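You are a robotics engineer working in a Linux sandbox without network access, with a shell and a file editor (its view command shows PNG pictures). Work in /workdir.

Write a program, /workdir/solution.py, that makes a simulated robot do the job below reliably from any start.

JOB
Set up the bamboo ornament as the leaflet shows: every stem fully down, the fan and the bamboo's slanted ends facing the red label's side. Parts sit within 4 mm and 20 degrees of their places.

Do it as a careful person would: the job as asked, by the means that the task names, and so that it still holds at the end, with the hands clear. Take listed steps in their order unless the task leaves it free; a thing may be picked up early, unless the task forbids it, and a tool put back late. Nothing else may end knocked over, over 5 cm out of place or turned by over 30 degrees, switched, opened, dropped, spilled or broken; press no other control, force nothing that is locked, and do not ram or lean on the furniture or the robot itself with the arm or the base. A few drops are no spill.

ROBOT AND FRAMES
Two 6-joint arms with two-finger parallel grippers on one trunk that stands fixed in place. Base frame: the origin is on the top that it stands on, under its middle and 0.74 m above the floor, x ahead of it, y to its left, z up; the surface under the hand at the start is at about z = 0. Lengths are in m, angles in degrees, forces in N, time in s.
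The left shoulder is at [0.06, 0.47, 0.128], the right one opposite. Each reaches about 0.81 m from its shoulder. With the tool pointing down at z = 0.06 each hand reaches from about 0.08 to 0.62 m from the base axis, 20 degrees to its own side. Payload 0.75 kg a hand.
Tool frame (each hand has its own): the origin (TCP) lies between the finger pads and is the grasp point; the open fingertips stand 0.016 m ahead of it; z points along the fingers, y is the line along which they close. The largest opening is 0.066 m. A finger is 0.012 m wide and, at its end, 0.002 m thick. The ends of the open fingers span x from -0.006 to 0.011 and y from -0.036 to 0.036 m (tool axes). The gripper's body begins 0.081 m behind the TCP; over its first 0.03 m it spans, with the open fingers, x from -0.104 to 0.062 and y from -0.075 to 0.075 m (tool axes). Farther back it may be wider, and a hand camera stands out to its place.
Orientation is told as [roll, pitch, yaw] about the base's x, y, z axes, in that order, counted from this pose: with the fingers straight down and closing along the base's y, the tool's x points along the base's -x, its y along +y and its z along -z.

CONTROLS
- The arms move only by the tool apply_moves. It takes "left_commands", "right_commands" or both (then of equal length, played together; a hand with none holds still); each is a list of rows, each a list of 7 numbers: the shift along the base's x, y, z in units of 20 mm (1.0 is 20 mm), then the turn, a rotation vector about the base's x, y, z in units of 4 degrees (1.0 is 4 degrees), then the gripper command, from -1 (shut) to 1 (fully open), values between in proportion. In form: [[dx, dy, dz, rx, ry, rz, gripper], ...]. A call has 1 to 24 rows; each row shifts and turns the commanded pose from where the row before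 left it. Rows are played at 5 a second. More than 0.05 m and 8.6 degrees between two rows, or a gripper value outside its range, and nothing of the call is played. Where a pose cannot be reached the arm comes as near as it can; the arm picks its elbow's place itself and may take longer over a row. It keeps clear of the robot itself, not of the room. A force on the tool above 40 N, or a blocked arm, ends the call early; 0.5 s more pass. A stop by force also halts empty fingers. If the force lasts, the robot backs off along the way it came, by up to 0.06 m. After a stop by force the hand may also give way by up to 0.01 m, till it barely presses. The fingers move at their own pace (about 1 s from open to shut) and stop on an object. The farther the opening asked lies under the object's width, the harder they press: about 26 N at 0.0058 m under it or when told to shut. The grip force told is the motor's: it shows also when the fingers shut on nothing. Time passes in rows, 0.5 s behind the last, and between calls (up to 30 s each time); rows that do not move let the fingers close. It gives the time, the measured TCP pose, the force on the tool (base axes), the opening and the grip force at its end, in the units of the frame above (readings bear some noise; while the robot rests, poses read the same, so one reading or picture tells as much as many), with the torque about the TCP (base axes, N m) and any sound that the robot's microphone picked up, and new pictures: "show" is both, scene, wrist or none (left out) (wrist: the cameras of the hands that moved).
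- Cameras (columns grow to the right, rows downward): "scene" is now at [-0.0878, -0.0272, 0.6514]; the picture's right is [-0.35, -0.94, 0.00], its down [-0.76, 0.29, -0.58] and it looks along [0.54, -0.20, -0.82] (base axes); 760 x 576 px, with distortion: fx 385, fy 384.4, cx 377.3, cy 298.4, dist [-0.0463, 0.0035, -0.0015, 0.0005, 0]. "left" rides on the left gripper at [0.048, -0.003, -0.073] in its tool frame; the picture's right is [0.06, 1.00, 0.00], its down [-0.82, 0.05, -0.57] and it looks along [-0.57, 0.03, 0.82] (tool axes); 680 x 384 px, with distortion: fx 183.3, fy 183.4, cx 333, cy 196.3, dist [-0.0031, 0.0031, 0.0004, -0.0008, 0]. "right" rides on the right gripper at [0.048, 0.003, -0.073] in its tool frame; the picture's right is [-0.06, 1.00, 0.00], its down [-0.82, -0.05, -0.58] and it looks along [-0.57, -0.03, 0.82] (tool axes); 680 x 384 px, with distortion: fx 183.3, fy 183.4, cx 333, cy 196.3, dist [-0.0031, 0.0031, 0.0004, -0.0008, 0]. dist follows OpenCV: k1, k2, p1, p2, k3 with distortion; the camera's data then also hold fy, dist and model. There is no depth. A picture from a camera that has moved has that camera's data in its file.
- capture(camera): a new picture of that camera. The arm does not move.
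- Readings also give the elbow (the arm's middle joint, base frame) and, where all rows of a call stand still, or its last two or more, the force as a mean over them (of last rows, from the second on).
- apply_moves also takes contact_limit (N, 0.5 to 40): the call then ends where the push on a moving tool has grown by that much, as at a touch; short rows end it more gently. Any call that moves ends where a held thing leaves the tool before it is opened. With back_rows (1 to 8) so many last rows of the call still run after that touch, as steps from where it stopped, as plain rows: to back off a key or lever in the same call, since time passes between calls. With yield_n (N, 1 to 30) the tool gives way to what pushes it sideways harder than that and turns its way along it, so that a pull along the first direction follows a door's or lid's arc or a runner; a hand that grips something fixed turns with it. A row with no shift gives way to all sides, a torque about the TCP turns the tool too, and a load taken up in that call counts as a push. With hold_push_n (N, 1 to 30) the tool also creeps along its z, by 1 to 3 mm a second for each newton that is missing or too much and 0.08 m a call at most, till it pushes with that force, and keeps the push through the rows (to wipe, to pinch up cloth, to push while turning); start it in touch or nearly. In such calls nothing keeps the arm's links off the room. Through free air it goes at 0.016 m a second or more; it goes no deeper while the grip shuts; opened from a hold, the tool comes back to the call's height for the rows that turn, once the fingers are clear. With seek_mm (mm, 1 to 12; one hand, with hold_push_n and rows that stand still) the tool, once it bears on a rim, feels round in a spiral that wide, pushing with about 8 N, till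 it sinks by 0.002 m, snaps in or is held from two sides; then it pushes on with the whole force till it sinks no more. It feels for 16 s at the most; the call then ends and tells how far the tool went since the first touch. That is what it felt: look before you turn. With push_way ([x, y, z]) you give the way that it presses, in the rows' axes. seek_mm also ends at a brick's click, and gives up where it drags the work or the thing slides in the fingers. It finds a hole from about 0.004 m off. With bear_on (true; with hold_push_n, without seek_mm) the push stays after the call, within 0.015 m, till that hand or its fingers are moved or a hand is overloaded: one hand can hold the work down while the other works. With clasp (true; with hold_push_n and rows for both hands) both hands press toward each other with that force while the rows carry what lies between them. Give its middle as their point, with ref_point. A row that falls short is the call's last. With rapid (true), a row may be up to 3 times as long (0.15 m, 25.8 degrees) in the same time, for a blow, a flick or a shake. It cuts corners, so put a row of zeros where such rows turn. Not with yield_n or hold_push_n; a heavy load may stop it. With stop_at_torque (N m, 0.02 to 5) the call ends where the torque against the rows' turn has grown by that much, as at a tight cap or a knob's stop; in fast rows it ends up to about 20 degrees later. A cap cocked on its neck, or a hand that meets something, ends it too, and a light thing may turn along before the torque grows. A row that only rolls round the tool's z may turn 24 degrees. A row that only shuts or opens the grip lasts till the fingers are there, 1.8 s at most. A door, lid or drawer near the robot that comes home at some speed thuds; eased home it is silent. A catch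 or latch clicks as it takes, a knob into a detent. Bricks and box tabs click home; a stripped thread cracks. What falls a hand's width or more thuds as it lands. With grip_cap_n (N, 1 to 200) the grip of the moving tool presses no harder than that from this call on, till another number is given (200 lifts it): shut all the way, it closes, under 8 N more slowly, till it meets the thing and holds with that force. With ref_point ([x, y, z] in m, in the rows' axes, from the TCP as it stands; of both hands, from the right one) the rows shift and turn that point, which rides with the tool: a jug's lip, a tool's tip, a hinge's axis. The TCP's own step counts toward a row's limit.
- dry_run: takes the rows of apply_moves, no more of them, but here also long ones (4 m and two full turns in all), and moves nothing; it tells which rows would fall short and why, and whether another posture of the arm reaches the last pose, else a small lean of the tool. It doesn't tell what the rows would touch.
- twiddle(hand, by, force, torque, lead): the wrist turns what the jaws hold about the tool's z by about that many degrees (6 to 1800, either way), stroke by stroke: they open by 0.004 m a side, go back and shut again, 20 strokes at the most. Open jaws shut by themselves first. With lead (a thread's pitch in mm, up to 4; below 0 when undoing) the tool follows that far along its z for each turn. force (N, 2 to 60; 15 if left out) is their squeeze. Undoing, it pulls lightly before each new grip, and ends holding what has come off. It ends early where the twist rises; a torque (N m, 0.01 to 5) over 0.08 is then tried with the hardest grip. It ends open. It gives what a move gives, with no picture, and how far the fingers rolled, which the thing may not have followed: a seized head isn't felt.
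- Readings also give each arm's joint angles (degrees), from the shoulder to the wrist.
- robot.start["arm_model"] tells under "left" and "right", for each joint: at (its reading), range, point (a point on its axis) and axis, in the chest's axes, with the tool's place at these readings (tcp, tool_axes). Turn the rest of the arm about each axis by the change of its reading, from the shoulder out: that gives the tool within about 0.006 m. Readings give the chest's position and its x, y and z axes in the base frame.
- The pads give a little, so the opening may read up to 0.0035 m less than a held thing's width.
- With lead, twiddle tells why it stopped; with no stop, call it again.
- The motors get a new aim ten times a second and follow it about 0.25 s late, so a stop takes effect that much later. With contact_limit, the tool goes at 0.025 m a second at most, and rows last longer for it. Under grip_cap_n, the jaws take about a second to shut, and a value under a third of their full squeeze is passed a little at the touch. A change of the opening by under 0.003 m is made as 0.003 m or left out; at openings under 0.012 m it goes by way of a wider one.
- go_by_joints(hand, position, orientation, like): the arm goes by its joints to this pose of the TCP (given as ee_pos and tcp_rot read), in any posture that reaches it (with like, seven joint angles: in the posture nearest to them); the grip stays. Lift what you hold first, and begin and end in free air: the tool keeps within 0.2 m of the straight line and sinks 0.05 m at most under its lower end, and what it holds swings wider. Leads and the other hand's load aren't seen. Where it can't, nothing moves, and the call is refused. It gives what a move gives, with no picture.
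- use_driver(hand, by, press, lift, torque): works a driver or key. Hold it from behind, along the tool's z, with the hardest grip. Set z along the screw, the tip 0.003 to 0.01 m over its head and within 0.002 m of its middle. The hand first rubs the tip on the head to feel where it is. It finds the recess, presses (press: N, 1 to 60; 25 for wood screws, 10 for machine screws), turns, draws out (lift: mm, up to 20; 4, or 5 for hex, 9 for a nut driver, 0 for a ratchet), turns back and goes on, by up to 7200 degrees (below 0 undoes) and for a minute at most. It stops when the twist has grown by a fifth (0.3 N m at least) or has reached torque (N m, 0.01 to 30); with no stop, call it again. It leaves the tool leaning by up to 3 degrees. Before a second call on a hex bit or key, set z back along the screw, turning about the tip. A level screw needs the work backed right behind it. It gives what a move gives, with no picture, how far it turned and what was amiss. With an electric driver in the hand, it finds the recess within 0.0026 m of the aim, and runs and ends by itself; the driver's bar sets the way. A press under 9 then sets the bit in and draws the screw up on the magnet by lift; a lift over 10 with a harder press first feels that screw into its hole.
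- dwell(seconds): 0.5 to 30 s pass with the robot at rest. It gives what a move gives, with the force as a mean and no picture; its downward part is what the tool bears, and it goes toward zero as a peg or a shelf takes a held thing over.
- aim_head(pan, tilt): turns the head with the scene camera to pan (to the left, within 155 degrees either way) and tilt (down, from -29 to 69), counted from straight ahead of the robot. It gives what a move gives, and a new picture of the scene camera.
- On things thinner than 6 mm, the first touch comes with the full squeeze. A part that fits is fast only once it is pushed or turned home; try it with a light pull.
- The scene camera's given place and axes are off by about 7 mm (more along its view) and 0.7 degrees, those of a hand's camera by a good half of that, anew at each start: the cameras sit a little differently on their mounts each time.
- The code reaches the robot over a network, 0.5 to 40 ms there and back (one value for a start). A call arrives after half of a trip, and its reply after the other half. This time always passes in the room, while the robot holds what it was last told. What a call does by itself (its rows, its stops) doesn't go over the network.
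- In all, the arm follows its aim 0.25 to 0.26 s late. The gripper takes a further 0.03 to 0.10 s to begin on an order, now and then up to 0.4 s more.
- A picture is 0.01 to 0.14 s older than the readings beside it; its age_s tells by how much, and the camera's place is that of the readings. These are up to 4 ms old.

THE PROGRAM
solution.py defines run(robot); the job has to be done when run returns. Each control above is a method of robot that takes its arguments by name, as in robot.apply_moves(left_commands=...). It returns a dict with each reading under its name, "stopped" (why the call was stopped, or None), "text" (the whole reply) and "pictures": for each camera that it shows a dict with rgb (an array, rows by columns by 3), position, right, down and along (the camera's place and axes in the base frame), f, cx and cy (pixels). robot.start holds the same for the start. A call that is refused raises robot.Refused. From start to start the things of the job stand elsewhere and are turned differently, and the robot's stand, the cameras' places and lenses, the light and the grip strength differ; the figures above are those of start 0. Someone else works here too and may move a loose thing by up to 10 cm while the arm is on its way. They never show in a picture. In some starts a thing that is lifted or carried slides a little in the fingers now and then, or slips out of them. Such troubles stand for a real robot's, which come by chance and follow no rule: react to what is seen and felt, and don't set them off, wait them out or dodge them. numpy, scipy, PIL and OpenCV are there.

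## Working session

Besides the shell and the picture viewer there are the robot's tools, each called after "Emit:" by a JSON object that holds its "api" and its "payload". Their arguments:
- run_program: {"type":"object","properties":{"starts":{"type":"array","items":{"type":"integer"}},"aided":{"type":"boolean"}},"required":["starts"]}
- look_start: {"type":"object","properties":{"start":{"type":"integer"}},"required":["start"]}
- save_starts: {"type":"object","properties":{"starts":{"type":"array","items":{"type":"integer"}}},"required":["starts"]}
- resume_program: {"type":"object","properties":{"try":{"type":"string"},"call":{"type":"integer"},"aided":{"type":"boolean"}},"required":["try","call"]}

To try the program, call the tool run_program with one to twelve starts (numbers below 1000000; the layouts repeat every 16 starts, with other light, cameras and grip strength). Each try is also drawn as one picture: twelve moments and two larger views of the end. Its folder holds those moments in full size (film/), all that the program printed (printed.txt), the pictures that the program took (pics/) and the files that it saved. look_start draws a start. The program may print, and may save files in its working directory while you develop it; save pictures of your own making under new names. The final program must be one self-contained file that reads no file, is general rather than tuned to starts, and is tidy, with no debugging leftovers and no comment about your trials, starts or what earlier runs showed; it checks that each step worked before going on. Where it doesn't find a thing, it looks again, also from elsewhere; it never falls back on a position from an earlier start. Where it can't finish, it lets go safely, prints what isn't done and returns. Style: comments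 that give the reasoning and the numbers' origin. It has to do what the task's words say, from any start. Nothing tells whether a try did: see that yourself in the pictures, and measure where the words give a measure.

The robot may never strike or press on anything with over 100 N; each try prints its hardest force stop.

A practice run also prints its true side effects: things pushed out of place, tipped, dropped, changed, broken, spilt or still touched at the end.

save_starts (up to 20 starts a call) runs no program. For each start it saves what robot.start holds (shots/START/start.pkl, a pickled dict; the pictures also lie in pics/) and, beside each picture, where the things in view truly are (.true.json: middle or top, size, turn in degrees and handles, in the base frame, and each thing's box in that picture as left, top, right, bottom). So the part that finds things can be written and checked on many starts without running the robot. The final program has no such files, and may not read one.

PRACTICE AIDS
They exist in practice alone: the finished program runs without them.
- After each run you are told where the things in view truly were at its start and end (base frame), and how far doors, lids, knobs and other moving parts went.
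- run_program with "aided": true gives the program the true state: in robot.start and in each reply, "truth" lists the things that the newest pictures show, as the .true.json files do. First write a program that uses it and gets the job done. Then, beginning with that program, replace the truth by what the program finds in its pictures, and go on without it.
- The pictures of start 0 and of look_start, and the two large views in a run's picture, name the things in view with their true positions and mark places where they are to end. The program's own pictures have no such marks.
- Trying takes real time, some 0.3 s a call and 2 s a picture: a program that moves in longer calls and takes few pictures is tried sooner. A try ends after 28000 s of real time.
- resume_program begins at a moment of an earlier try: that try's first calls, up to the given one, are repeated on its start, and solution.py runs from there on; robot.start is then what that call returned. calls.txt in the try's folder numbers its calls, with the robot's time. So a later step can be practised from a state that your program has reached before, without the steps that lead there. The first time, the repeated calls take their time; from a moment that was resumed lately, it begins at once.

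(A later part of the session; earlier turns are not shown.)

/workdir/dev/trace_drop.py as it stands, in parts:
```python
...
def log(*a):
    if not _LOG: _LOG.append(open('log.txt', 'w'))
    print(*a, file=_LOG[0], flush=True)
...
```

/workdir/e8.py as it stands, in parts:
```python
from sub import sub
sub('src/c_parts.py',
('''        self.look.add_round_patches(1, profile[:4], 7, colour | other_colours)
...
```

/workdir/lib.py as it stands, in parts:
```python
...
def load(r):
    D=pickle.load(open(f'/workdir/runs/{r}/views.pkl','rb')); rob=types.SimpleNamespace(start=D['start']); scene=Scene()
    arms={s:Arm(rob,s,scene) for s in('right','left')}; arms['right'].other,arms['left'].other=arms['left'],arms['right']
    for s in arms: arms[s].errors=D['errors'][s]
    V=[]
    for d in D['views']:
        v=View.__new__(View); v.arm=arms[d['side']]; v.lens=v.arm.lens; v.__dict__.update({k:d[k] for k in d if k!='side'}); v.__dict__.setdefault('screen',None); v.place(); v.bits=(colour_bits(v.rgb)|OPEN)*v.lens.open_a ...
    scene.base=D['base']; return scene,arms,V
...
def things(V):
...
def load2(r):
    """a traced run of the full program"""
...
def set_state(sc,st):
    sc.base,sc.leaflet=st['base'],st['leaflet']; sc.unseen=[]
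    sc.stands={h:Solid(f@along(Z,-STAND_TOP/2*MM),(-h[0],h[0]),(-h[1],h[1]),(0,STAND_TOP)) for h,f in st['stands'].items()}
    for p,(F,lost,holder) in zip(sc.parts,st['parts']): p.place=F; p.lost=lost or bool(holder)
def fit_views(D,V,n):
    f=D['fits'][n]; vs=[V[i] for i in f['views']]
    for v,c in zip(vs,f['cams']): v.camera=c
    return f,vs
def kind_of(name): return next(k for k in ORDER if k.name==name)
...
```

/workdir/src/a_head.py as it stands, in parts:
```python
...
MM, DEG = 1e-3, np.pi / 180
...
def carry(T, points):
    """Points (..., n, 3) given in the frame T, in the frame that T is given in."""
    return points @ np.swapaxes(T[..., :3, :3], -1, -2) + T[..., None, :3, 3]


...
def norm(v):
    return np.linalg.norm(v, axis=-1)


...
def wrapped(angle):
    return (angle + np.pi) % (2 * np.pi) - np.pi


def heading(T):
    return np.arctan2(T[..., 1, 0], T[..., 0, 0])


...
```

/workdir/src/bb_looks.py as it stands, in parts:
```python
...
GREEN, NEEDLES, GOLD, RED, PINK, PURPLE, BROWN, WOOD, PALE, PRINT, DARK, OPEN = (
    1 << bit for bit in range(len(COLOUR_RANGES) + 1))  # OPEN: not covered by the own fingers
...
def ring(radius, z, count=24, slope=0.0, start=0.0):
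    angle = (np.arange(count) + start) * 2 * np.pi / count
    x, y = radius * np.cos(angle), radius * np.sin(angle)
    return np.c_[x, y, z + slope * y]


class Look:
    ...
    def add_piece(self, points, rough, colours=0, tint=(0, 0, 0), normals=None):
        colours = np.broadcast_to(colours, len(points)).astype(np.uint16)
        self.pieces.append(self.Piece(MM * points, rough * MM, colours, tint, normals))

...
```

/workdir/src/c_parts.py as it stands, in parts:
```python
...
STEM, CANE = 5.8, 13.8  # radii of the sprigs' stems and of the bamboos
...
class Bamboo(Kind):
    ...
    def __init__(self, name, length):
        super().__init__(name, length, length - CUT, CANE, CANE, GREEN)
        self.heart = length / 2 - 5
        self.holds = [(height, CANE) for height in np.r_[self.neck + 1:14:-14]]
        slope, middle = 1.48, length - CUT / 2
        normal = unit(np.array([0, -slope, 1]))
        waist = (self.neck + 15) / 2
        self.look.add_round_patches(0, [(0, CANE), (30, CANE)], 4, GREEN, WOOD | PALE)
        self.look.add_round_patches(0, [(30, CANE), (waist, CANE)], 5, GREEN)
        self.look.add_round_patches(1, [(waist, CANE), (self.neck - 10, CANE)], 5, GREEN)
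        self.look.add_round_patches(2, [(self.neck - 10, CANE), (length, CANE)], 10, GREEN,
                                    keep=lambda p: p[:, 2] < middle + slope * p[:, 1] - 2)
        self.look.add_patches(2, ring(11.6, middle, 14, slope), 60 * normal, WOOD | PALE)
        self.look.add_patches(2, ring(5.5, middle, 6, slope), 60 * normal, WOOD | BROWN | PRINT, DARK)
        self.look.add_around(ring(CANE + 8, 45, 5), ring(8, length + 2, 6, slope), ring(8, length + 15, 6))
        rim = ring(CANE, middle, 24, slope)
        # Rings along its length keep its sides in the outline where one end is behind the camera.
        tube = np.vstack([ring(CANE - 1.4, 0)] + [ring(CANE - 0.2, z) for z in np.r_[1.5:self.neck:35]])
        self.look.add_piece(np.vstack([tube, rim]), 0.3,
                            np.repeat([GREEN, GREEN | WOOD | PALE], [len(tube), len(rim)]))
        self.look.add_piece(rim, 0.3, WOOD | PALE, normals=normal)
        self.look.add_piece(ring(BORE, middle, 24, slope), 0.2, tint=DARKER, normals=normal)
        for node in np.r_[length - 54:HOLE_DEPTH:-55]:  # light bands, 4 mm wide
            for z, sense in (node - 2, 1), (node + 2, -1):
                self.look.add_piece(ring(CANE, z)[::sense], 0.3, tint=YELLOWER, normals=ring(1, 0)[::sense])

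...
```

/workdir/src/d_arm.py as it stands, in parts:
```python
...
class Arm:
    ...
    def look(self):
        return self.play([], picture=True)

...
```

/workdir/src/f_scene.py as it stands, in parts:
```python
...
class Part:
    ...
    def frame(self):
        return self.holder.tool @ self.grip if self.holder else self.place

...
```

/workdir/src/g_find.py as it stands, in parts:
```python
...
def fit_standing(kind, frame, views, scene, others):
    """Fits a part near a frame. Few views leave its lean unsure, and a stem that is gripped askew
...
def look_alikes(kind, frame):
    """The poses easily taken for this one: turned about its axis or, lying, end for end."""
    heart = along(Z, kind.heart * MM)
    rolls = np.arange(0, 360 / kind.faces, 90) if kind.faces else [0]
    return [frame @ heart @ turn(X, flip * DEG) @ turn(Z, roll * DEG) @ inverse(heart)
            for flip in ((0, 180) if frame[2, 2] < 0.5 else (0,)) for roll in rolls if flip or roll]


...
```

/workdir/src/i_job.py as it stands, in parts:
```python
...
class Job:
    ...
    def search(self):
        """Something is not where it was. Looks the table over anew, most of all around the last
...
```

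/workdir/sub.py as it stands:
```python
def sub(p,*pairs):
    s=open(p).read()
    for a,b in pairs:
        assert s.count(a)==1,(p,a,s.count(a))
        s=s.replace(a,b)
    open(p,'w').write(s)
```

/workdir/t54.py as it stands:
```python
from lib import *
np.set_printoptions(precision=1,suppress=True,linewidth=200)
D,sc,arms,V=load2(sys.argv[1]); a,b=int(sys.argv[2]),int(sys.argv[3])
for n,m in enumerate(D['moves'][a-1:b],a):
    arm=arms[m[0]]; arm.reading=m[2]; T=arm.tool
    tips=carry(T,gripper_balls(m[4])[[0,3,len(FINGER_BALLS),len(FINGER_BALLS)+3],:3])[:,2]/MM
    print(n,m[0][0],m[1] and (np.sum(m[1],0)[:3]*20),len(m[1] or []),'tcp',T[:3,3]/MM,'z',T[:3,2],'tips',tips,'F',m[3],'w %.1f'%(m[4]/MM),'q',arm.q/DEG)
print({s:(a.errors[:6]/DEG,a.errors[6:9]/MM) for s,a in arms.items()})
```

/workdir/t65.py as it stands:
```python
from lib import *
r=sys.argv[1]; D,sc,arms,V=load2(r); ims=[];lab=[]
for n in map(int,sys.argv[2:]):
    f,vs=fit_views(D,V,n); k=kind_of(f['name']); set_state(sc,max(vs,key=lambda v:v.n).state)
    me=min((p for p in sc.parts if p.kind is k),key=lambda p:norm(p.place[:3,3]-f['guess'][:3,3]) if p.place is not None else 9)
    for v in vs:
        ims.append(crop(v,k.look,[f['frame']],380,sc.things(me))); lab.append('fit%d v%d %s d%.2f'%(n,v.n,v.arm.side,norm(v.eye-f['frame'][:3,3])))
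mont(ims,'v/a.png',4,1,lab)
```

```bash
cd /workdir && sed -n '48,67p;94,159p' runs/019_start90/log.txt | cut -c1-200 | grep -v settle; python - <<'E'
import pickle
D=pickle.load(open('/workdir/runs/019_start90/views.pkl','rb'))
for n,f in enumerate(D['fits'][:100]):
    if f['name']=='middle bamboo' and f['tag']=='take_stock' and n>45: print(n,f['views'],'%.2f'%f['support'],(f['frame'][:3,3]*1e3).round(),f['frame'][:3,2].round(2),f['frame'][:3,1].round(2))
E
```

```text
[185 c57 cpu46 r88227] pick ('right', 'middle bamboo', 'h116 t10 d0 az20', 'TRUE [-2.   1.   0.2] tilt 0/1 yaw -25.0/-27')
      fit#59 middl [25] 0.71/218  [ 0.2 -1.   0.2 -0.8  0.2 -0.5] TRUE [-1.8  2.  -0. ] tilt 0/1 yaw -25.0/-27 col 0.02
       shut 26.1 31.0
      fit#60 middl [26] 0.23/215  [ 0.1  1.   0.4  0.2  3.2 -0.8] TRUE [ -0.7   0.4 -18.9] tilt 0/3 yaw -21.0/-28
      fit#61 middl [26] 0.78/218  [ -1.2   0.3 -17.5   0.9   0.4   4.5] TRUE [-1.2  0.9 -0.9] tilt 0/0 yaw -21.0/-22
      fit#62 middl [26] 0.77/218  [ -1.5   0.3 -16.7   0.8  -0.7   5.9] TRUE [-1.5  1.  -1.8] tilt 0/1 yaw -21.0/-21
      fit#63 middl [26] 0.78/218  [ -1.2   0.3 -17.5   0.9   0.4   4.5] TRUE [-1.2  0.9 -0.9] tilt 0/0 yaw -21.0/-22
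      fit#64 block [26] 0.94/78  [ 0.  -0.5  0.   0.   0.  -0.2] 
     pick -> width 25.7 force [ -7.5 -12.3  -4.5]
     seating -> cost 0.2
[207 c65 cpu48 r88254] insert ('right', 'turned 0')
      fit#65 middl [27, 28] 0.66/314  [-0.4  0.6  0.4  0.  -0.8  0.6] TRUE [-0.7 -0.9 -0.8] tilt 1/1 yaw -86.0/-87
      fit#66 middl [27, 28] 0.66/314  [-0.5  0.6  0.5  0.  -0.8  0.8] TRUE [-0.7 -1.  -0.8] tilt 1/1 yaw -86.0/-87
      fit#67 middl [27, 28] 0.66/311  [-0.5  0.6  0.4  0.  -0.8  0.7] TRUE [-0.7 -1.  -0.8] tilt 1/1 yaw -86.0/-87
      fit#68 middl [27, 28] 0.66/313  [-0.5  0.6  0.5  0.  -0.9  0.8] TRUE [-0.8 -1.  -0.9] tilt 1/1 yaw -86.0/-87
     sight -> foot [ 1.4 20.5 20.3] axis [0.4 0.7]
   STOPPED stopped in row 3 (right hand): the held thing left the tool; the commanded pose is now the measured one 223.7 call 71 0.0 [-1.2 -3.9 -2.5]
[224 c71 cpu50 r88281] recover ('TROUBLE', Trouble('the right arm was stopped: stopped in row 3 (right hand): the held thing left the tool; the commanded pose is now the measured one'), [0.0, 0.066])
[270 c85 cpu58 r88345] pick ('right', 'middle bamboo', 'h116 t40 d-7 az250', 'TRUE [-7.7  0.6 -1. ] tilt 94/86 yaw -84.0/93')
      fit#86 middl [34] 0.75/142  [ 1.1  0.1  0.2 -0.2 -0.6 -1.5] TRUE [-7.9 -0.4 -1.4] tilt 94/86 yaw -84.0/93 col 0.55
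       shut 26.1 30.9
      fit#87 middl [35] 0.70/135  [-0.9  0.4 -0.  -0.6 -0.1 -1.6] TRUE [-8.8 -1.4 -1.6] tilt 94/86 yaw -83.0/94
      fit#88 middl [35] 0.72/128  [-2.3  0.4  0.8 -0.7 -0.6  6.6] TRUE [-9.5 -1.5 -2.6] tilt 94/86 yaw -83.0/94
      fit#89 middl [35] 0.70/132  [-2.2  0.4  0.8 -0.7 -0.6  6.5] TRUE [-9.5 -1.5 -2.6] tilt 94/86 yaw -83.0/94
      fit#90 middl [35] 0.71/131  [-2.   0.4  0.6 -0.7 -0.6  6.6] TRUE [-9.4 -1.4 -2.4] tilt 94/86 yaw -83.0/94
     pick -> width 26.1 force [-0.4 -1.2 -5.3]
     seating -> cost 3.1
[290 c94 cpu60 r88368] insert ('right', 'turned 0')
      fit#91 middl [36, 37] 0.85/199  [ 0.3 -0.3 -0.5  0.1 -0.1  0.5] TRUE [ 0.4 -0.7 -9.3] tilt 180/0 yaw 124.0/-87
     sight -> foot [-1.8 22.7 20.8] axis [-0.1  0. ]
      fit#92 middl [38, 39] 0.91/199  [ 0.1  0.2  0.2  0.1  0.2 -0.4] TRUE [-0.1 -1.  -8.8] tilt 180/0 yaw 124.0/-88
     sight -> foot [-0.7 -0.7 12.3] axis [-0.2  0.1]
     lower (0.3 -1.6 6.8|2.4) (0.9 0.3 4.0|2.7) (0.4 -0.2 0.4|3.0) (-0.2 -0.1 -2.4|3.2) (0.1 0.7 -6.4|4.0) (-0.6 0.3 -11.4|3.0) (0.4 0.7 -17.2|3.5)
      fit#93 middl [40, 41] 0.87/205  [-0.   0.2 -0.3 -0.  -0.   0.6] TRUE [ 0.4 -0.2 -8.9] tilt 180/0 yaw 124.0/-87
     sight -> foot [ -0.4  -0.1 -18.6] axis [0. 0.]
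      fit#94 middl [42, 43] 0.40/188  [-0.7  0.1 -3.9  4.9  2.6  0.7] TRUE [0.1 0.  2.8] tilt 174/6 yaw 120.0/-86 col 0.57
      fit#95 middl [42, 44, 43] 0.52/416  [-0.4  0.   6.8  5.6  2.7 -2.5] TRUE [ 0.7  0.3 -7.9] tilt 174/6 yaw 120.0/-90 col 0.56
      fit#96 middl [42, 45, 44, 43] 0.54/540  [-0.5  0.1  6.9  5.8  2.5  2.5] TRUE [ 0.9  0.3 -7.9] tilt 174/6 yaw 120.0/-85 col 0.61
     verify -> middl  z 6.9 yaw 3
     first_grasp -> cost 0.8
[341 c120 cpu66 r88450] pick ('right', 'middle bamboo', 'h116 t0 d0 az200', 'TRUE [ 0.9  0.3 -7.9] tilt 174/6 yaw 120.0/-85')
      fit#97 middl [46] 0.31/164  [-0.3 -0.1  0.6  0.4  0.  -4.1] TRUE [ 1.1  0.  -8.5] tilt 174/7 yaw 120.0/-89 col 0.15
       shut 26.4 30.9
      fit#98 middl [47] 0.33/180  [ 0.1  0.5  0.1 -0.1 -0.6 -5.5] TRUE [ 1.3  0.1 -8.7] tilt 174/7 yaw 120.0/-90
      fit#99 middl [47] 0.37/174  [ -0.5   0.5   1.4   0.3  -1.5 -17.7] TRUE [  1.5   0.2 -10. ] tilt 174/7 yaw 120.0/-102
      fit#100 middl [47] 0.36/175  [ -0.4   0.5   1.2   0.2  -1.5 -17.5] TRUE [ 1.5  0.1 -9.8] tilt 174/7 yaw 120.0/-102
      fit#101 middl [47] 0.36/174  [ -0.9   0.5   2.2   0.3  -2.  -17.8] TRUE [  1.5   0.3 -10.8] tilt 174/7 yaw 120.0/-102
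     pick -> width 26.4 force [ 1.   0.6 -4.3]
     seating -> cost 1.0
[351 c126 cpu67 r88466] insert ('right', 'turned 0')
      fit#102 middl [48, 49] 0.47/326  [-0.2  0.8 -0.4  0.3 -0.4 -5.8] TRUE [ 1.1 -0.3 -8.5] tilt 179/1 yaw 117.0/-93
      fit#103 middl [48, 49] 0.48/321  [ -0.3   0.9  -0.4   0.3  -0.6 -10.5] TRUE [ 1.3 -0.3 -8.5] tilt 179/1 yaw 117.0/-98
      fit#104 middl [48, 49] 0.49/321  [ -0.2   0.7  -0.6   0.7  -0.4 -13.1] TRUE [ 1.2 -0.3 -8.4] tilt 179/1 yaw 117.0/-100
      fit#105 middl [48, 49] 0.49/321  [ -0.3   0.9  -0.4   0.5  -0.5 -11.9] TRUE [ 1.2 -0.3 -8.5] tilt 179/1 yaw 117.0/-99
      fit#106 middl [48, 49, 50] 0.47/389  [-0.5  1.3 -0.3  0.  -0.8 -2.8] TRUE [ 1.7  0.5 -7.9] tilt 179/1 yaw 117.0/-90
      fit#107 middl [48, 49, 50] 0.51/386  [ -0.6   1.2  -0.4   0.2  -0.9 -13.9] TRUE [ 1.7  0.5 -7.8] tilt 179/1 yaw 117.0/-101
      fit#108 middl [48, 49, 50] 0.51/386  [ -0.6   1.2  -0.4   0.3  -0.9 -14.5] TRUE [ 1.7  0.5 -7.9] tilt 179/1 yaw 117.0/-102
      fit#109 middl [48, 49, 50] 0.51/384  [ -0.6   1.1  -0.4   0.3  -0.9 -15.2] TRUE [ 1.7  0.5 -7.9] tilt 179/1 yaw 117.0/-102
      fit#110 middl [48, 49, 50, 51] 0.54/451  [-0.4  1.6 -0.4  0.2 -0.7 -1.6] TRUE [ 1.4  0.4 -7.8] tilt 179/1 yaw 117.0/-89
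      fit#111 middl [48, 49, 50, 51] 0.56/449  [-0.4  1.9 -0.4  0.1 -0.7 -7.3] TRUE [ 1.5  0.5 -7.8] tilt 179/1 yaw 117.0/-95
      fit#112 middl [48, 49, 50, 51] 0.56/451  [-0.4  1.9 -0.4  0.  -0.7 -7.3] TRUE [ 1.5  0.5 -7.8] tilt 179/1 yaw 117.0/-95
      fit#113 middl [48, 49, 50, 51] 0.56/439  [ -0.4   1.7  -0.5   0.4  -0.8 -16.1] TRUE [ 1.5  0.4 -7.7] tilt 179/1 yaw 117.0/-103
     sight -> foot [-0.8 24.6 23.3] axis [ 0.2 -0.8]
      fit#114 middl [52, 53] 0.59/291  [ 0.5 -1.5  0.8 -0.2  0.3 -4.9] TRUE [ 0.4 -0.5 -8.9] tilt 179/1 yaw 119.0/-92
      fit#115 middl [52, 53] 0.60/290  [ 0.6 -1.7  0.9 -0.1  0.4 -6.1] TRUE [ 0.3 -0.6 -8.9] tilt 179/1 yaw 119.0/-93
      fit#116 middl [52, 53] 0.61/290  [ 0.5 -1.8  0.9 -0.1  0.4 -6.4] TRUE [ 0.2 -0.6 -8.9] tilt 179/1 yaw 119.0/-94
      fit#117 middl [52, 53] 0.60/290  [ 0.6 -1.7  0.9 -0.1  0.4 -6. ] TRUE [ 0.3 -0.6 -8.9] tilt 179/1 yaw 119.0/-93
     sight -> foot [ 0.8 -1.1 11.4] axis [-0.2  0.5]
     lower (1.1 -0.2 7.0|2.9) (0.7 -0.0 3.7|2.6) (-0.1 0.0 0.1|2.7) (0.1 0.0 -3.6|2.7) (0.0 0.1 -7.1|2.1) (0.2 0.2 -12.6|3.2) (0.5 0.7 -17.7|2.3)
      fit#118 middl [54, 55] 0.59/268  [-0.1 -0.2 -0.   0.5  0.1 -2.8] TRUE [-0.1 -0.9 -8.6] tilt 179/1 yaw 119.0/-95
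      fit#119 middl [54, 55] 0.60/269  [-0.1 -0.3  0.   0.6  0.1 -3.2] TRUE [-0.1 -0.9 -8.6] tilt 179/1 yaw 119.0/-96
      fit#120 middl [54, 55] 0.59/270  [-0.1 -0.3  0.   0.6  0.1 -3.2] TRUE [-0.1 -0.9 -8.6] tilt 179/1 yaw 119.0/-96
      fit#121 middl [54, 55] 0.59/269  [-0.1 -0.2  0.   0.6  0.1 -3.4] TRUE [-0.1 -0.9 -8.6] tilt 179/1 yaw 119.0/-96
     sight -> foot [ -0.6  -0.6 -18.9] axis [0.2 0.9]
      fit#122 middl [57, 56] 0.30/241  [-0.4 -0.6 -5.6  2.9  3.2 -3. ] TRUE [-3.4 -1.8  2.3] tilt 171/4 yaw 109.0/-98 col 0.30
      fit#123 middl [58, 57, 56] 0.21/495  [ 0.4 -0.5 -3.5  2.6  2.9 -2.7] TRUE [-3.9 -1.   0.2] tilt 171/4 yaw 109.0/-98 col 0.30
      fit#124 middl [58, 57, 59, 56] 0.13/698  [ 0.1 -0.3 -3.7 -1.2 -0.  -4.6] TRUE [-9.1 -5.   0.3] tilt 171/1 yaw 109.0/-100 col 0.37
     verify -> middl  z 0.0 yaw -8
80 [30, 33] 0.27 [ 216. -175.   86.] [-0.05  0.18  0.98] [ 0.95 -0.28  0.1 ]
81 [30, 33] 0.33 [ 211. -161.   34.] [0.01 0.   1.  ] [ 0.86 -0.51 -0.  ]
82 [33, 30, 29, 31] 0.80 [ 193. -166.   76.] [1.   0.04 0.06] [-0.06 -0.17  0.98]
85 [33, 30, 29, 31] 0.83 [ 193. -166.   76.] [1.   0.04 0.06] [-0.05 -0.29  0.96]
```

```bash
cd /workdir && cat > t86.py <<'E'
import re,glob
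for r in sorted(glob.glob('/workdir/runs/01[35789]_*')):
    L=open(r+'/log.txt').read().split('\n'); pick=None; held=False; ev=[]; drop=False
    for l in L:
        m=re.search(r"\] pick \('(\w+)', '([^']+)', '([^']+)'.*tilt (\d+)",l)
        if m: pick=m.groups(); held=False; drop=False; seen=set()
        if 'shut ' in l: held=True
        if 'DROP' in l: drop=True
        if 'verify' in l or 'search' in l or 'put_down' in l: held=False
        if held and not drop:
            m=re.search(r'fit#\d+ (\w+) +\[.*?\] ([\d.]+)/(\d+) +(BLIND)? *\[([^\]]+)\] TRUE \[([^\]]+)\]',l)
            if m and ' col ' not in l and float(m[2])>.6 and int(m[3])>60:
                s=[float(x) for x in m[5].split()]; t=[float(x) for x in m[6].split()]
                if (abs(s[2])>7 or abs(s[0])>7) and max(map(abs,t))<4 and round(s[2]/6) not in seen: seen.add(round(s[2]/6)); print(r[-11:],pick,'slide',s)
            if 'STOPPED' in l and 'left the tool' in l: print(r[-11:],pick,'OUT',l[11:32],l.split('call')[1][:12])
E
python t86.py
```

```text
/013_start1 ('right', 'pine sprig', 'h109 t80 d-7 az20', '90') slide [12.4, -2.4, -1.4, 0.2, -23.8, 0.0]
015_start56 ('right', 'pine sprig', 'h95 t80 d-7 az230', '90') slide [7.9, 0.2, 3.3, -1.0, 10.0, 0.0]
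017_start57 ('left', 'tall bamboo', 'h146 t70 d-7 az60', '0') OUT stopped in row 2 (lef  114 0.0 [ 0
017_start57 ('right', 'tall bamboo', 'h146 t40 d0 az80', '0') slide [-0.6, -0.2, -27.2, -0.8, -1.4, 5.9]
018_start69 ('right', 'short bamboo', 'h86 t40 d-7 az140', '0') OUT stopped in row 5 (rig  37 0.0 [-2.
018_start69 ('right', 'middle bamboo', 'h116 t10 d0 az20', '0') OUT stopped in row 5 (rig  85 0.0108 [
018_start69 ('right', 'middle bamboo', 'h116 t10 d0 az20', '0') OUT stopped in row 7 (rig  87 0.0 [1.6
018_start73 ('right', 'short bamboo', 'h86 t40 d-7 az140', '0') OUT stopped in row 5 (rig  37 0.0 [ 4.
019_start81 ('right', 'tall bamboo', 'h146 t60 d-7 az170', '0') OUT stopped in row 5 (rig  91 0.0 [-1.
019_start87 ('right', 'tall bamboo', 'h146 t30 d0 az60', '0') OUT stopped in row 5 (rig  109 0.0043 
019_start90 ('right', 'middle bamboo', 'h116 t10 d0 az20', '0') slide [-1.2, 0.3, -17.5, 0.9, 0.4, 4.5]
019_start90 ('right', 'middle bamboo', 'h116 t10 d0 az20', '0') OUT stopped in row 3 (rig  71 0.0 [-1.
```

```bash
cd /workdir && python t65.py 019_start90 85 86 91
```

```text
(no output)
```

View /workdir/v/a.png

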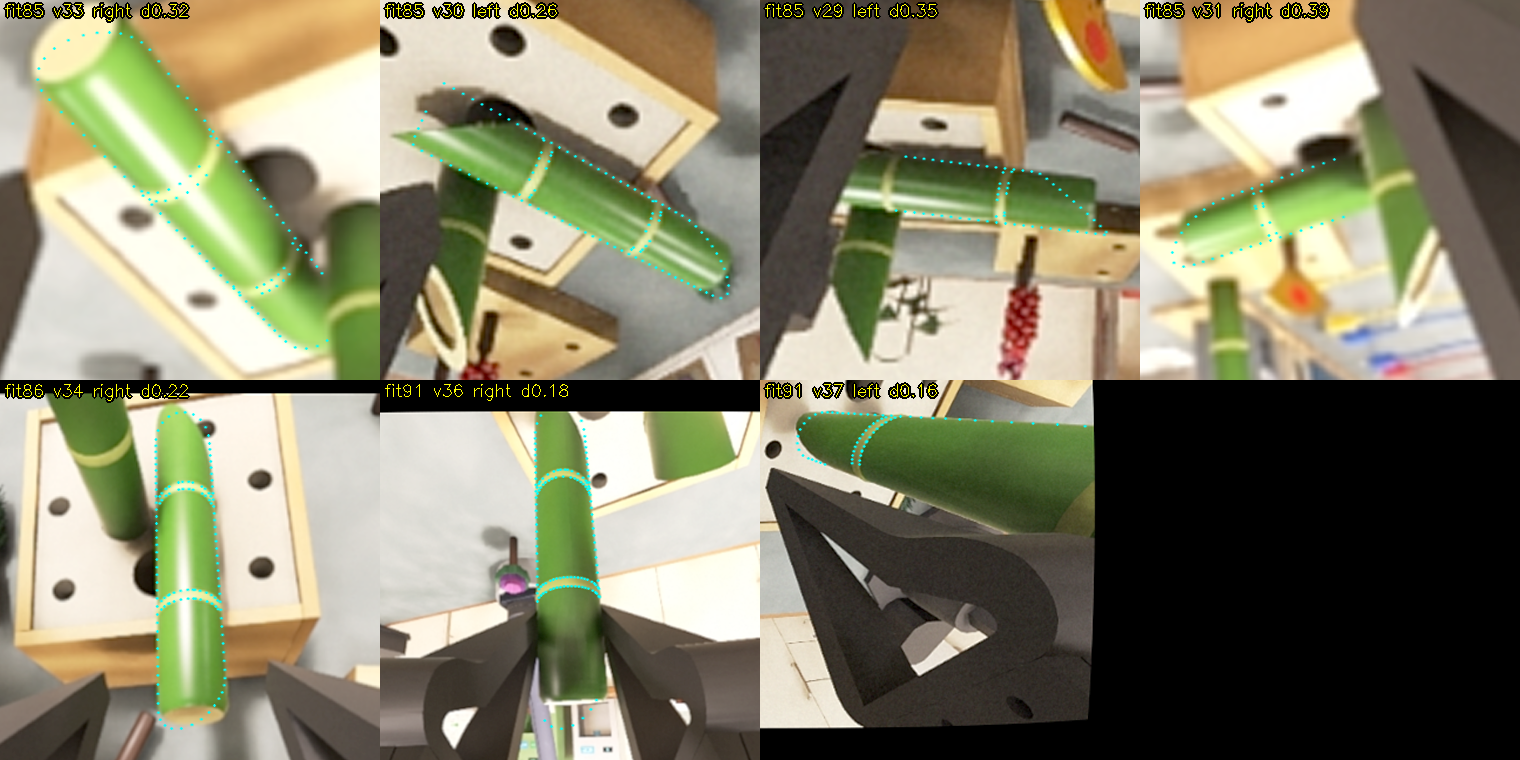

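```bash
cd /workdir && python - <<'E'
from sub import sub
sub('src/c_parts.py',
('''        self.look.add_piece(rim, 0.3, WOOD | PALE, normals=normal)
''','''        self.look.add_piece(rim, 0.3, WOOD | PALE, normals=normal)
        self.look.add_piece(ring(CANE - 1.4, 0)[::-1], 0.3, WOOD | PALE, normals=-Z)  # the foot is closed and pale
'''))
E
cat > t87.py <<'E'
from lib import *
import sys
part=int(sys.argv[-1]) if len(sys.argv)>1 else 0
cases=[]
for r in sorted(glob.glob('/workdir/runs/01[789]_*')):
    D=pickle.load(open(r+'/views.pkl','rb')); seen=set()
    for n,f in enumerate(D['fits']):
        if 'bamboo' in f['name'] and f['tag']=='take_stock' and abs(f['frame'][2,2])<.5 and f['support']>.6 and min(f['views'])>=0:
            key=(f['name'],tuple((f['frame'][:2,3]/.03).round()))
            if key not in seen and len(seen)<3: seen.add(key); cases.append((r,n))
for r,n in cases[part::2]:
    D,sc,arms,V=load2(r); f,vs=fit_views(D,V,n); k=kind_of(f['name']); set_state(sc,max(vs,key=lambda v:v.n).state)
    me=[p for p in sc.parts if p.kind is k][0]; me.lost=True
    c=carry(f['frame'],[[0,0,k.length/2*MM]])[0]
    tr=[t for v in vs for t in v.truth or [] if t['name']==k.name and norm(t['centre']-c)<.03]
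    if not tr: continue
    fits=[fit_standing(k,F,vs,sc,sc.things()) for F in [f['frame']]+look_alikes(k,f['frame'])]
    same=[x for x in fits if x.frame[:3,2]@f['frame'][:3,2]>0]; flip=[x for x in fits if x.frame[:3,2]@f['frame'][:3,2]<0]
    right=abs(wrapped((tr[-1]['yaw']*DEG-heading(f['frame']))))<1.5
    print(r[-11:],n,k.name[:5],len(vs),'was %.2f'%f['support'],'same',[round(float(x.merit),2) for x in same],'flip',[round(float(x.merit),2) for x in flip],'yaw true %s est %.0f'%(tr[-1]['yaw'],heading(f['frame'])/DEG))
E
cat par2.sh; (OMP_NUM_THREADS=1 python t87.py 0 > /tmp/a0 2>&1 & OMP_NUM_THREADS=1 python t87.py 1 > /tmp/a1 2>&1; wait); cat /tmp/a0 /tmp/a1
```

```text
s=$1; shift
(OMP_NUM_THREADS=1 OPENBLAS_NUM_THREADS=1 python $s 0 "$@" > /tmp/a.txt 2>&1 & OMP_NUM_THREADS=1 OPENBLAS_NUM_THREADS=1 python $s 1 "$@" > /tmp/b.txt 2>&1; wait; cat /tmp/a.txt /tmp/b.txt)
018_start64 101 middl 5 was 0.67 same [0.65, 0.55, 0.55, 0.65] flip [0.68, 0.68, 0.72, 0.76] yaw true 35.0 est -144
018_start68 71 middl 5 was 0.78 same [0.8, 0.75, 0.72, 0.77] flip [0.69, 0.59, 0.69, 0.72] yaw true 30.0 est 30
019_start85 82 middl 5 was 0.66 same [0.7, 0.6, 0.5, 0.61] flip [0.45, 0.5, 0.58, 0.59] yaw true 2.0 est 2
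019_start90 82 middl 4 was 0.80 same [0.82, 0.74, 0.68, 0.81] flip [0.86, 0.94, 0.95, 0.89] yaw true -84.0 est 93
019_start90 147 tall  5 was 0.66 same [0.8, 0.83, 0.73, 0.65] flip [0.61, 0.6, 0.6, 0.53] yaw true 80.0 est 79
018_start64 105 middl 5 was 0.69 same [0.77, 0.58, 0.66, 0.73] flip [0.61, 0.56, 0.61, 0.66] yaw true 35.0 est -144
019_start79 60 short 5 was 0.90 same [0.87, 0.81, 0.7, 0.82] flip [0.53, 0.39, 0.39, 0.51] yaw true -88.0 est -88
019_start79 171 middl 4 was 0.64 same [0.62, 0.55, 0.57, 0.6] flip [0.56, 0.57, 0.74, 0.57] yaw true 80.0 est -106
019_start89 80 tall  5 was 0.66 same [0.69, 0.77, 0.82, 0.71] flip [0.54, 0.56, 0.56, 0.53] yaw true 61.0 est -120
019_start90 143 tall  5 was 0.64 same [0.64, 0.64, 0.59, 0.6] flip [0.67, 0.81, 0.7, 0.67] yaw true 80.0 est -100
019_start97 169 tall  3 was 0.89 same [0.93, 0.89, 0.72, 0.9] flip [0.64, 0.67, 0.7, 0.63] yaw true -95.0 est -95
```

```bash
cd /workdir && sed -n '266,298p' runs/019_start97/log.txt | cut -c1-190; python t54.py 019_start97 315 333 | cut -c1-200; python - <<'E'
import pickle
D=pickle.load(open('/workdir/runs/019_start97/views.pkl','rb'))
print([(n,d['call'],d['tag']) for n,d in enumerate(D['views']) if 312<d['call']<337])
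print([ (t['name'],t['centre'],t.get('yaw')) for d in D['views'] if 312<d['call']<320 for t in d['truth'] if 'stand' in t['name'] or 'berry' in t['name']][-2:])
E
```

```text
    find tall bamboo 19 0.58/716 [ 331.6 -204.1   35.1] [-0. -0.  1.]
     take_stock -> 
       short bamboo [ 314.3 -169.3   33.7] [ 0. -0.  1.] -174 
       middle bamboo [ 348.1 -169.7   34.8] [-0. -0.  1.] 175 
       tall bamboo [ 331.6 -204.1   35.1] [-0. -0.  1.] -179 
       pine sprig [ 381.6 -209.1   35.4] [-0.  0.  1.] -151 
       pine sprig [ 279.6 -207.9   36.3] [ 0. -0.  1.] 19 
       berry sprig [ 316.7 -334.5   41.7] [-0.6 -0.8 -0. ] 141 
       plum blossom sprig [ 242.  -461.2   13.8] [ 0.2 -0.2  1. ] 49 
       gold fan [298.1   5.1   6.1] [-0.  0.  1.] -53 
       kale rosette [ 192.5 -206.     0.9] [-0. -0.  1.] -18 
       stands [((83, 64), array([340.2,  42.4]))] leaflet False
     first_grasp -> cost 2.9
[972 c314 cpu243 r89291] pick ('right', 'berry sprig', 'h72 t80 d0 az50', 'TRUE [-1.2  1.3 -0.2] tilt 90/90 yaw -38.0/141')
      fit#331 berry [114] 0.93/139  [-0.1  0.8  0.1  0.2 -0.3  0. ] TRUE [-1.6  1.8  0.4] tilt 90/90 yaw -38.0/142 col 0.34
       settle [ 0.4 -0.7 -2.8 -0.3  0.6 -0.2] 0 [ 0.4 -0.7 -2.8 -0.3  0.6 -0.2]
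   STOPPED stopped in row 1 (right hand): the force on the tool passed its limit at 46 N (the readings are from after the stop); the commanded pose is now the measured one 1000.7 call 320 0.
[1001 c320 cpu243 r89317] recover ('TROUBLE', Trouble('the right arm was stopped: stopped in row 1 (right hand): the force on the tool passed its limit at 46 N (the readings are from after t
     first_grasp -> cost 4.7
[1001 c320 cpu244 r89318] pick ('right', 'berry sprig', 'h72 t70 d0 az40', 'TRUE [0.4 1.8 0.4] tilt 90/90 yaw -38.0/142')
      fit#332 berry [115] 1.07/144  [-1.5  0.3 -1.6 -0.6  1.1  0. ] TRUE [-1.7  1.4 -1.1] tilt 90/91 yaw -38.0/140 col 0.48
       settle [-1.4 -3.2  1.6 -0.2 -1.3 -0.3] 1 [-1.2  0.2  0.3  0.4 -0.4 -0.1]
   STOPPED stopped in row 3 (right hand): the force on the tool passed its limit at 49 N (the readings are from after the stop); the commanded pose is now the measured one 1009.4 call 326 0.
[1009 c326 cpu245 r89330] recover ('TROUBLE', Trouble('the right arm was stopped: stopped in row 3 (right hand): the force on the tool passed its limit at 49 N (the readings are from after t
     first_grasp -> cost 4.7
[1009 c326 cpu246 r89331] pick ('right', 'berry sprig', 'h85 t80 d-7 az340', 'TRUE [-0.7  1.4 -1.1] tilt 90/91 yaw -40.0/140')
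      fit#333 berry [116] 0.94/128  [ 0.1 -0.3  0.   1.8 -0.5  0. ] TRUE [-0.8  1.6 -0.4] tilt 90/90 yaw -40.0/141 col -0.02
       settle [-2.4  3.4  3.8  0.7 -0.9 -1.9] 1 [ 0.2  0.  -0.   0.2 -0.3 -0.3]
   STOPPED stopped in row 3 (right hand): the force on the tool passed its limit at 46 N (the readings are from after the stop); the commanded pose is now the measured one 1019.5 call 332 0.
[1020 c332 cpu246 r89344] recover ('TROUBLE', Trouble('the right arm was stopped: stopped in row 3 (right hand): the force on the tool passed its limit at 46 N (the readings are from after t
     first_grasp -> cost 5.0
[1020 c332 cpu247 r89345] pick ('right', 'berry sprig', 'h85 t90 d-7 az40', 'TRUE [-6.8 14.6 -0.4] tilt 90/90 yaw -41.0/141')
      fit#334 berry [117] 0.36/128  [ 1.   0.9  0.8  1.1 -1.6  0. ] TRUE [-4.2 13.2  1.9] tilt 90/88 yaw -41.0/143 col -0.27
315 r [0. 0. 0.] 1 tcp [  43.2 -290.1  175. ] z [ 0.6  0.2 -0.8] tips [164.8 159.3 164.4 158.9] F [-1.   1.2 -0.9] w 54.0 q [133.  -25.8 134.6 -34.   92.9 124.9]
316 r [ 235.8 -117.3  -89.7] 24 tcp [ 262.3 -393.4   87.3] z [ 0.2  0.1 -1. ] tips [76.2 77.7 68.6 70.2] F [2.3 1.3 1.7] w 54.0 q [ 22.5 -29.4 146.7  -1.7  49.7 150.8]
317 r [0. 0. 0.] 1 tcp [ 262.3 -393.5   87.2] z [ 0.2  0.1 -1. ] tips [76.1 77.6 68.5 70.1] F [1.9 1.8 2.2] w 54.0 q [ 22.4 -29.4 146.7  -1.7  49.7 150.7]
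318 r [  5.5   1.3 -34. ] 3 tcp [ 268.1 -392.2   55. ] z [ 0.2  0.1 -1. ] tips [43.3 44.7 36.8 38.1] F [0.5 1.  3.2] w 54.0 q [ 22.  -22.3 148.7  -1.6  42.2 150.9]
319 r [  4.1   1.5 -14.6] 2 tcp [ 274.5 -390.5   47.7] z [ 0.2  0.1 -1. ] tips [36.5 38.1 29.1 30.6] F [-9.8 -4.6 28.2] w 54.4 q [ 21.8 -20.6 149.4  -1.9  38.2 150.9]
320 r [-2.7  0.7 -7.4] 1 tcp [ 276.4 -389.7   48.2] z [ 0.2  0.1 -1. ] tips [37.2 38.9 29.4 31.1] F [-2.1 -0.3  5. ] w 53.9 q [ 21.8 -20.7 149.5  -1.9  37.5 151. ]
321 r [0. 0. 0.] 1 tcp [ 276.3 -389.4   48.4] z [ 0.2  0.1 -1. ] tips [36.3 37.9 30.8 32.4] F [1.7 0.1 0.9] w 37.9 q [ 21.9 -20.7 149.5  -1.8  37.6 151. ]
322 r [ 2.  11.6 33.2] 3 tcp [ 276.3 -380.8   76. ] z [ 0.2  0.1 -1. ] tips [63.8 65.5 58.3 59.9] F [ 1.4 -1.  -4.8] w 37.9 q [ 24.3 -24.3 145.7  -2.4  44.9 153.4]
323 r [-17.6 -34.   -1.1] 10 tcp [ 262.9 -403.5   81.9] z [ 0.2  0.3 -0.9] tips [66.3 69.2 68.  70.9] F [5.8 3.  0.8] w 37.9 q [  3.5 -28.9 149.   21.4  50.  119.8]
324 r [ 6.1 -1.6  2.3] 1 tcp [ 265.5 -405.9   83. ] z [ 0.2  0.3 -0.9] tips [67.3 70.4 69.4 72.4] F [-4.9  2.3 -2.1] w 37.9 q [  1.4 -28.5 148.8  23.2  50.6 116.8]
325 r [  0.6  11.7 -29.4] 3 tcp [ 277.3 -398.5   66.9] z [ 0.2  0.3 -0.9] tips [52.  55.2 52.8 56. ] F [-9.1 -2.8 27.5] w 37.9 q [  4.  -24.9 150.4  25.6  42.5 115.9]
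326 r [ -3.3   7.9 -25.7] 3 tcp [ 284.5 -396.5   68.9] z [ 0.3  0.3 -0.9] tips [54.5 57.9 54.5 57.9] F [ 3.7 -1.1  3.2] w 37.9 q [  4.2 -24.4 150.   26.7  41.  114.5]
327 r [-7.6 11.7 16.9] 2 tcp [ 274.3 -387.2   81.6] z [ 0.3  0.3 -0.9] tips [67.1 70.5 67.2 70.6] F [ 3.7 -1.6 -2.7] w 37.9 q [  7.5 -28.6 150.   24.   43.5 121.1]
328 r [0. 0. 0.] 1 tcp [ 274.2 -387.1   82.2] z [ 0.3  0.3 -0.9] tips [67.8 71.2 67.8 71.2] F [ 4.7 -1.1 -0.3] w 45.9 q [  7.6 -28.8 150.   23.9  43.5 121.2]
329 r [ 12.1 -54.6 -34.5] 16 tcp [ 292.9 -436.9   60.2] z [-0.6  0.7 -0.4] tips [31.8 32.6 74.9 75.8] F [-5.2  2.2  2. ] w 45.9 q [-16.2  23.1 117.5  29.8  97.5 104.4]
330 r [ 4.2 -0.3  9.3] 1 tcp [ 295.9 -436.8   65.1] z [-0.6  0.7 -0.5] tips [36.7 37.4 79.8 80.4] F [ 0.3  0.  -4.6] w 45.9 q [-16.3  22.3 117.2  30.3  97.9 106.7]
331 r [-20.1  21.1 -13.7] 3 tcp [ 283.  -421.3   57.9] z [-0.6  0.7 -0.5] tips [30.  30.6 71.8 72.5] F [ 7.3 -5.6  6.1] w 44.7 q [-14.9  20.9 121.8  32.2  94.1 106.4]
332 r [-14.8  15.5 -17.1] 3 tcp [ 278.9 -413.6   57.7] z [-0.5  0.7 -0.4] tips [29.8 30.7 71.8 72.6] F [-3.1  0.7  4.8] w 44.7 q [-14.5  20.1 123.7  33.9  92.9 105.4]
333 r [ 11.5 -11.3  -1.5] 2 tcp [ 288.3 -421.1   58.2] z [-0.5  0.7 -0.4] tips [30.2 31.  72.6 73.4] F [-6.8  2.   6.5] w 45.0 q [-15.3  21.7 121.   33.3  94.6 105.6]
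{'right': (array([-0.8, -0.5,  0.5,  2.8,  1.9,  0.9]), array([ 0.2, -1.9,  0.4])), 'left': (array([ 0.1,  0.1, -0.2, -0.5,  2.4,  2. ]), array([-0.2,  1.9, -0.4]))}
[(113, 314, 'take_stock'), (114, 317, 'pick'), (115, 323, 'pick'), (116, 329, 'pick'), (117, 335, 'pick')]
[('berry sprig', [0.289, -0.381, 0.041], -38.0), ('sprig stand', [0.294, -0.433, 0.014], -98.0)]
```

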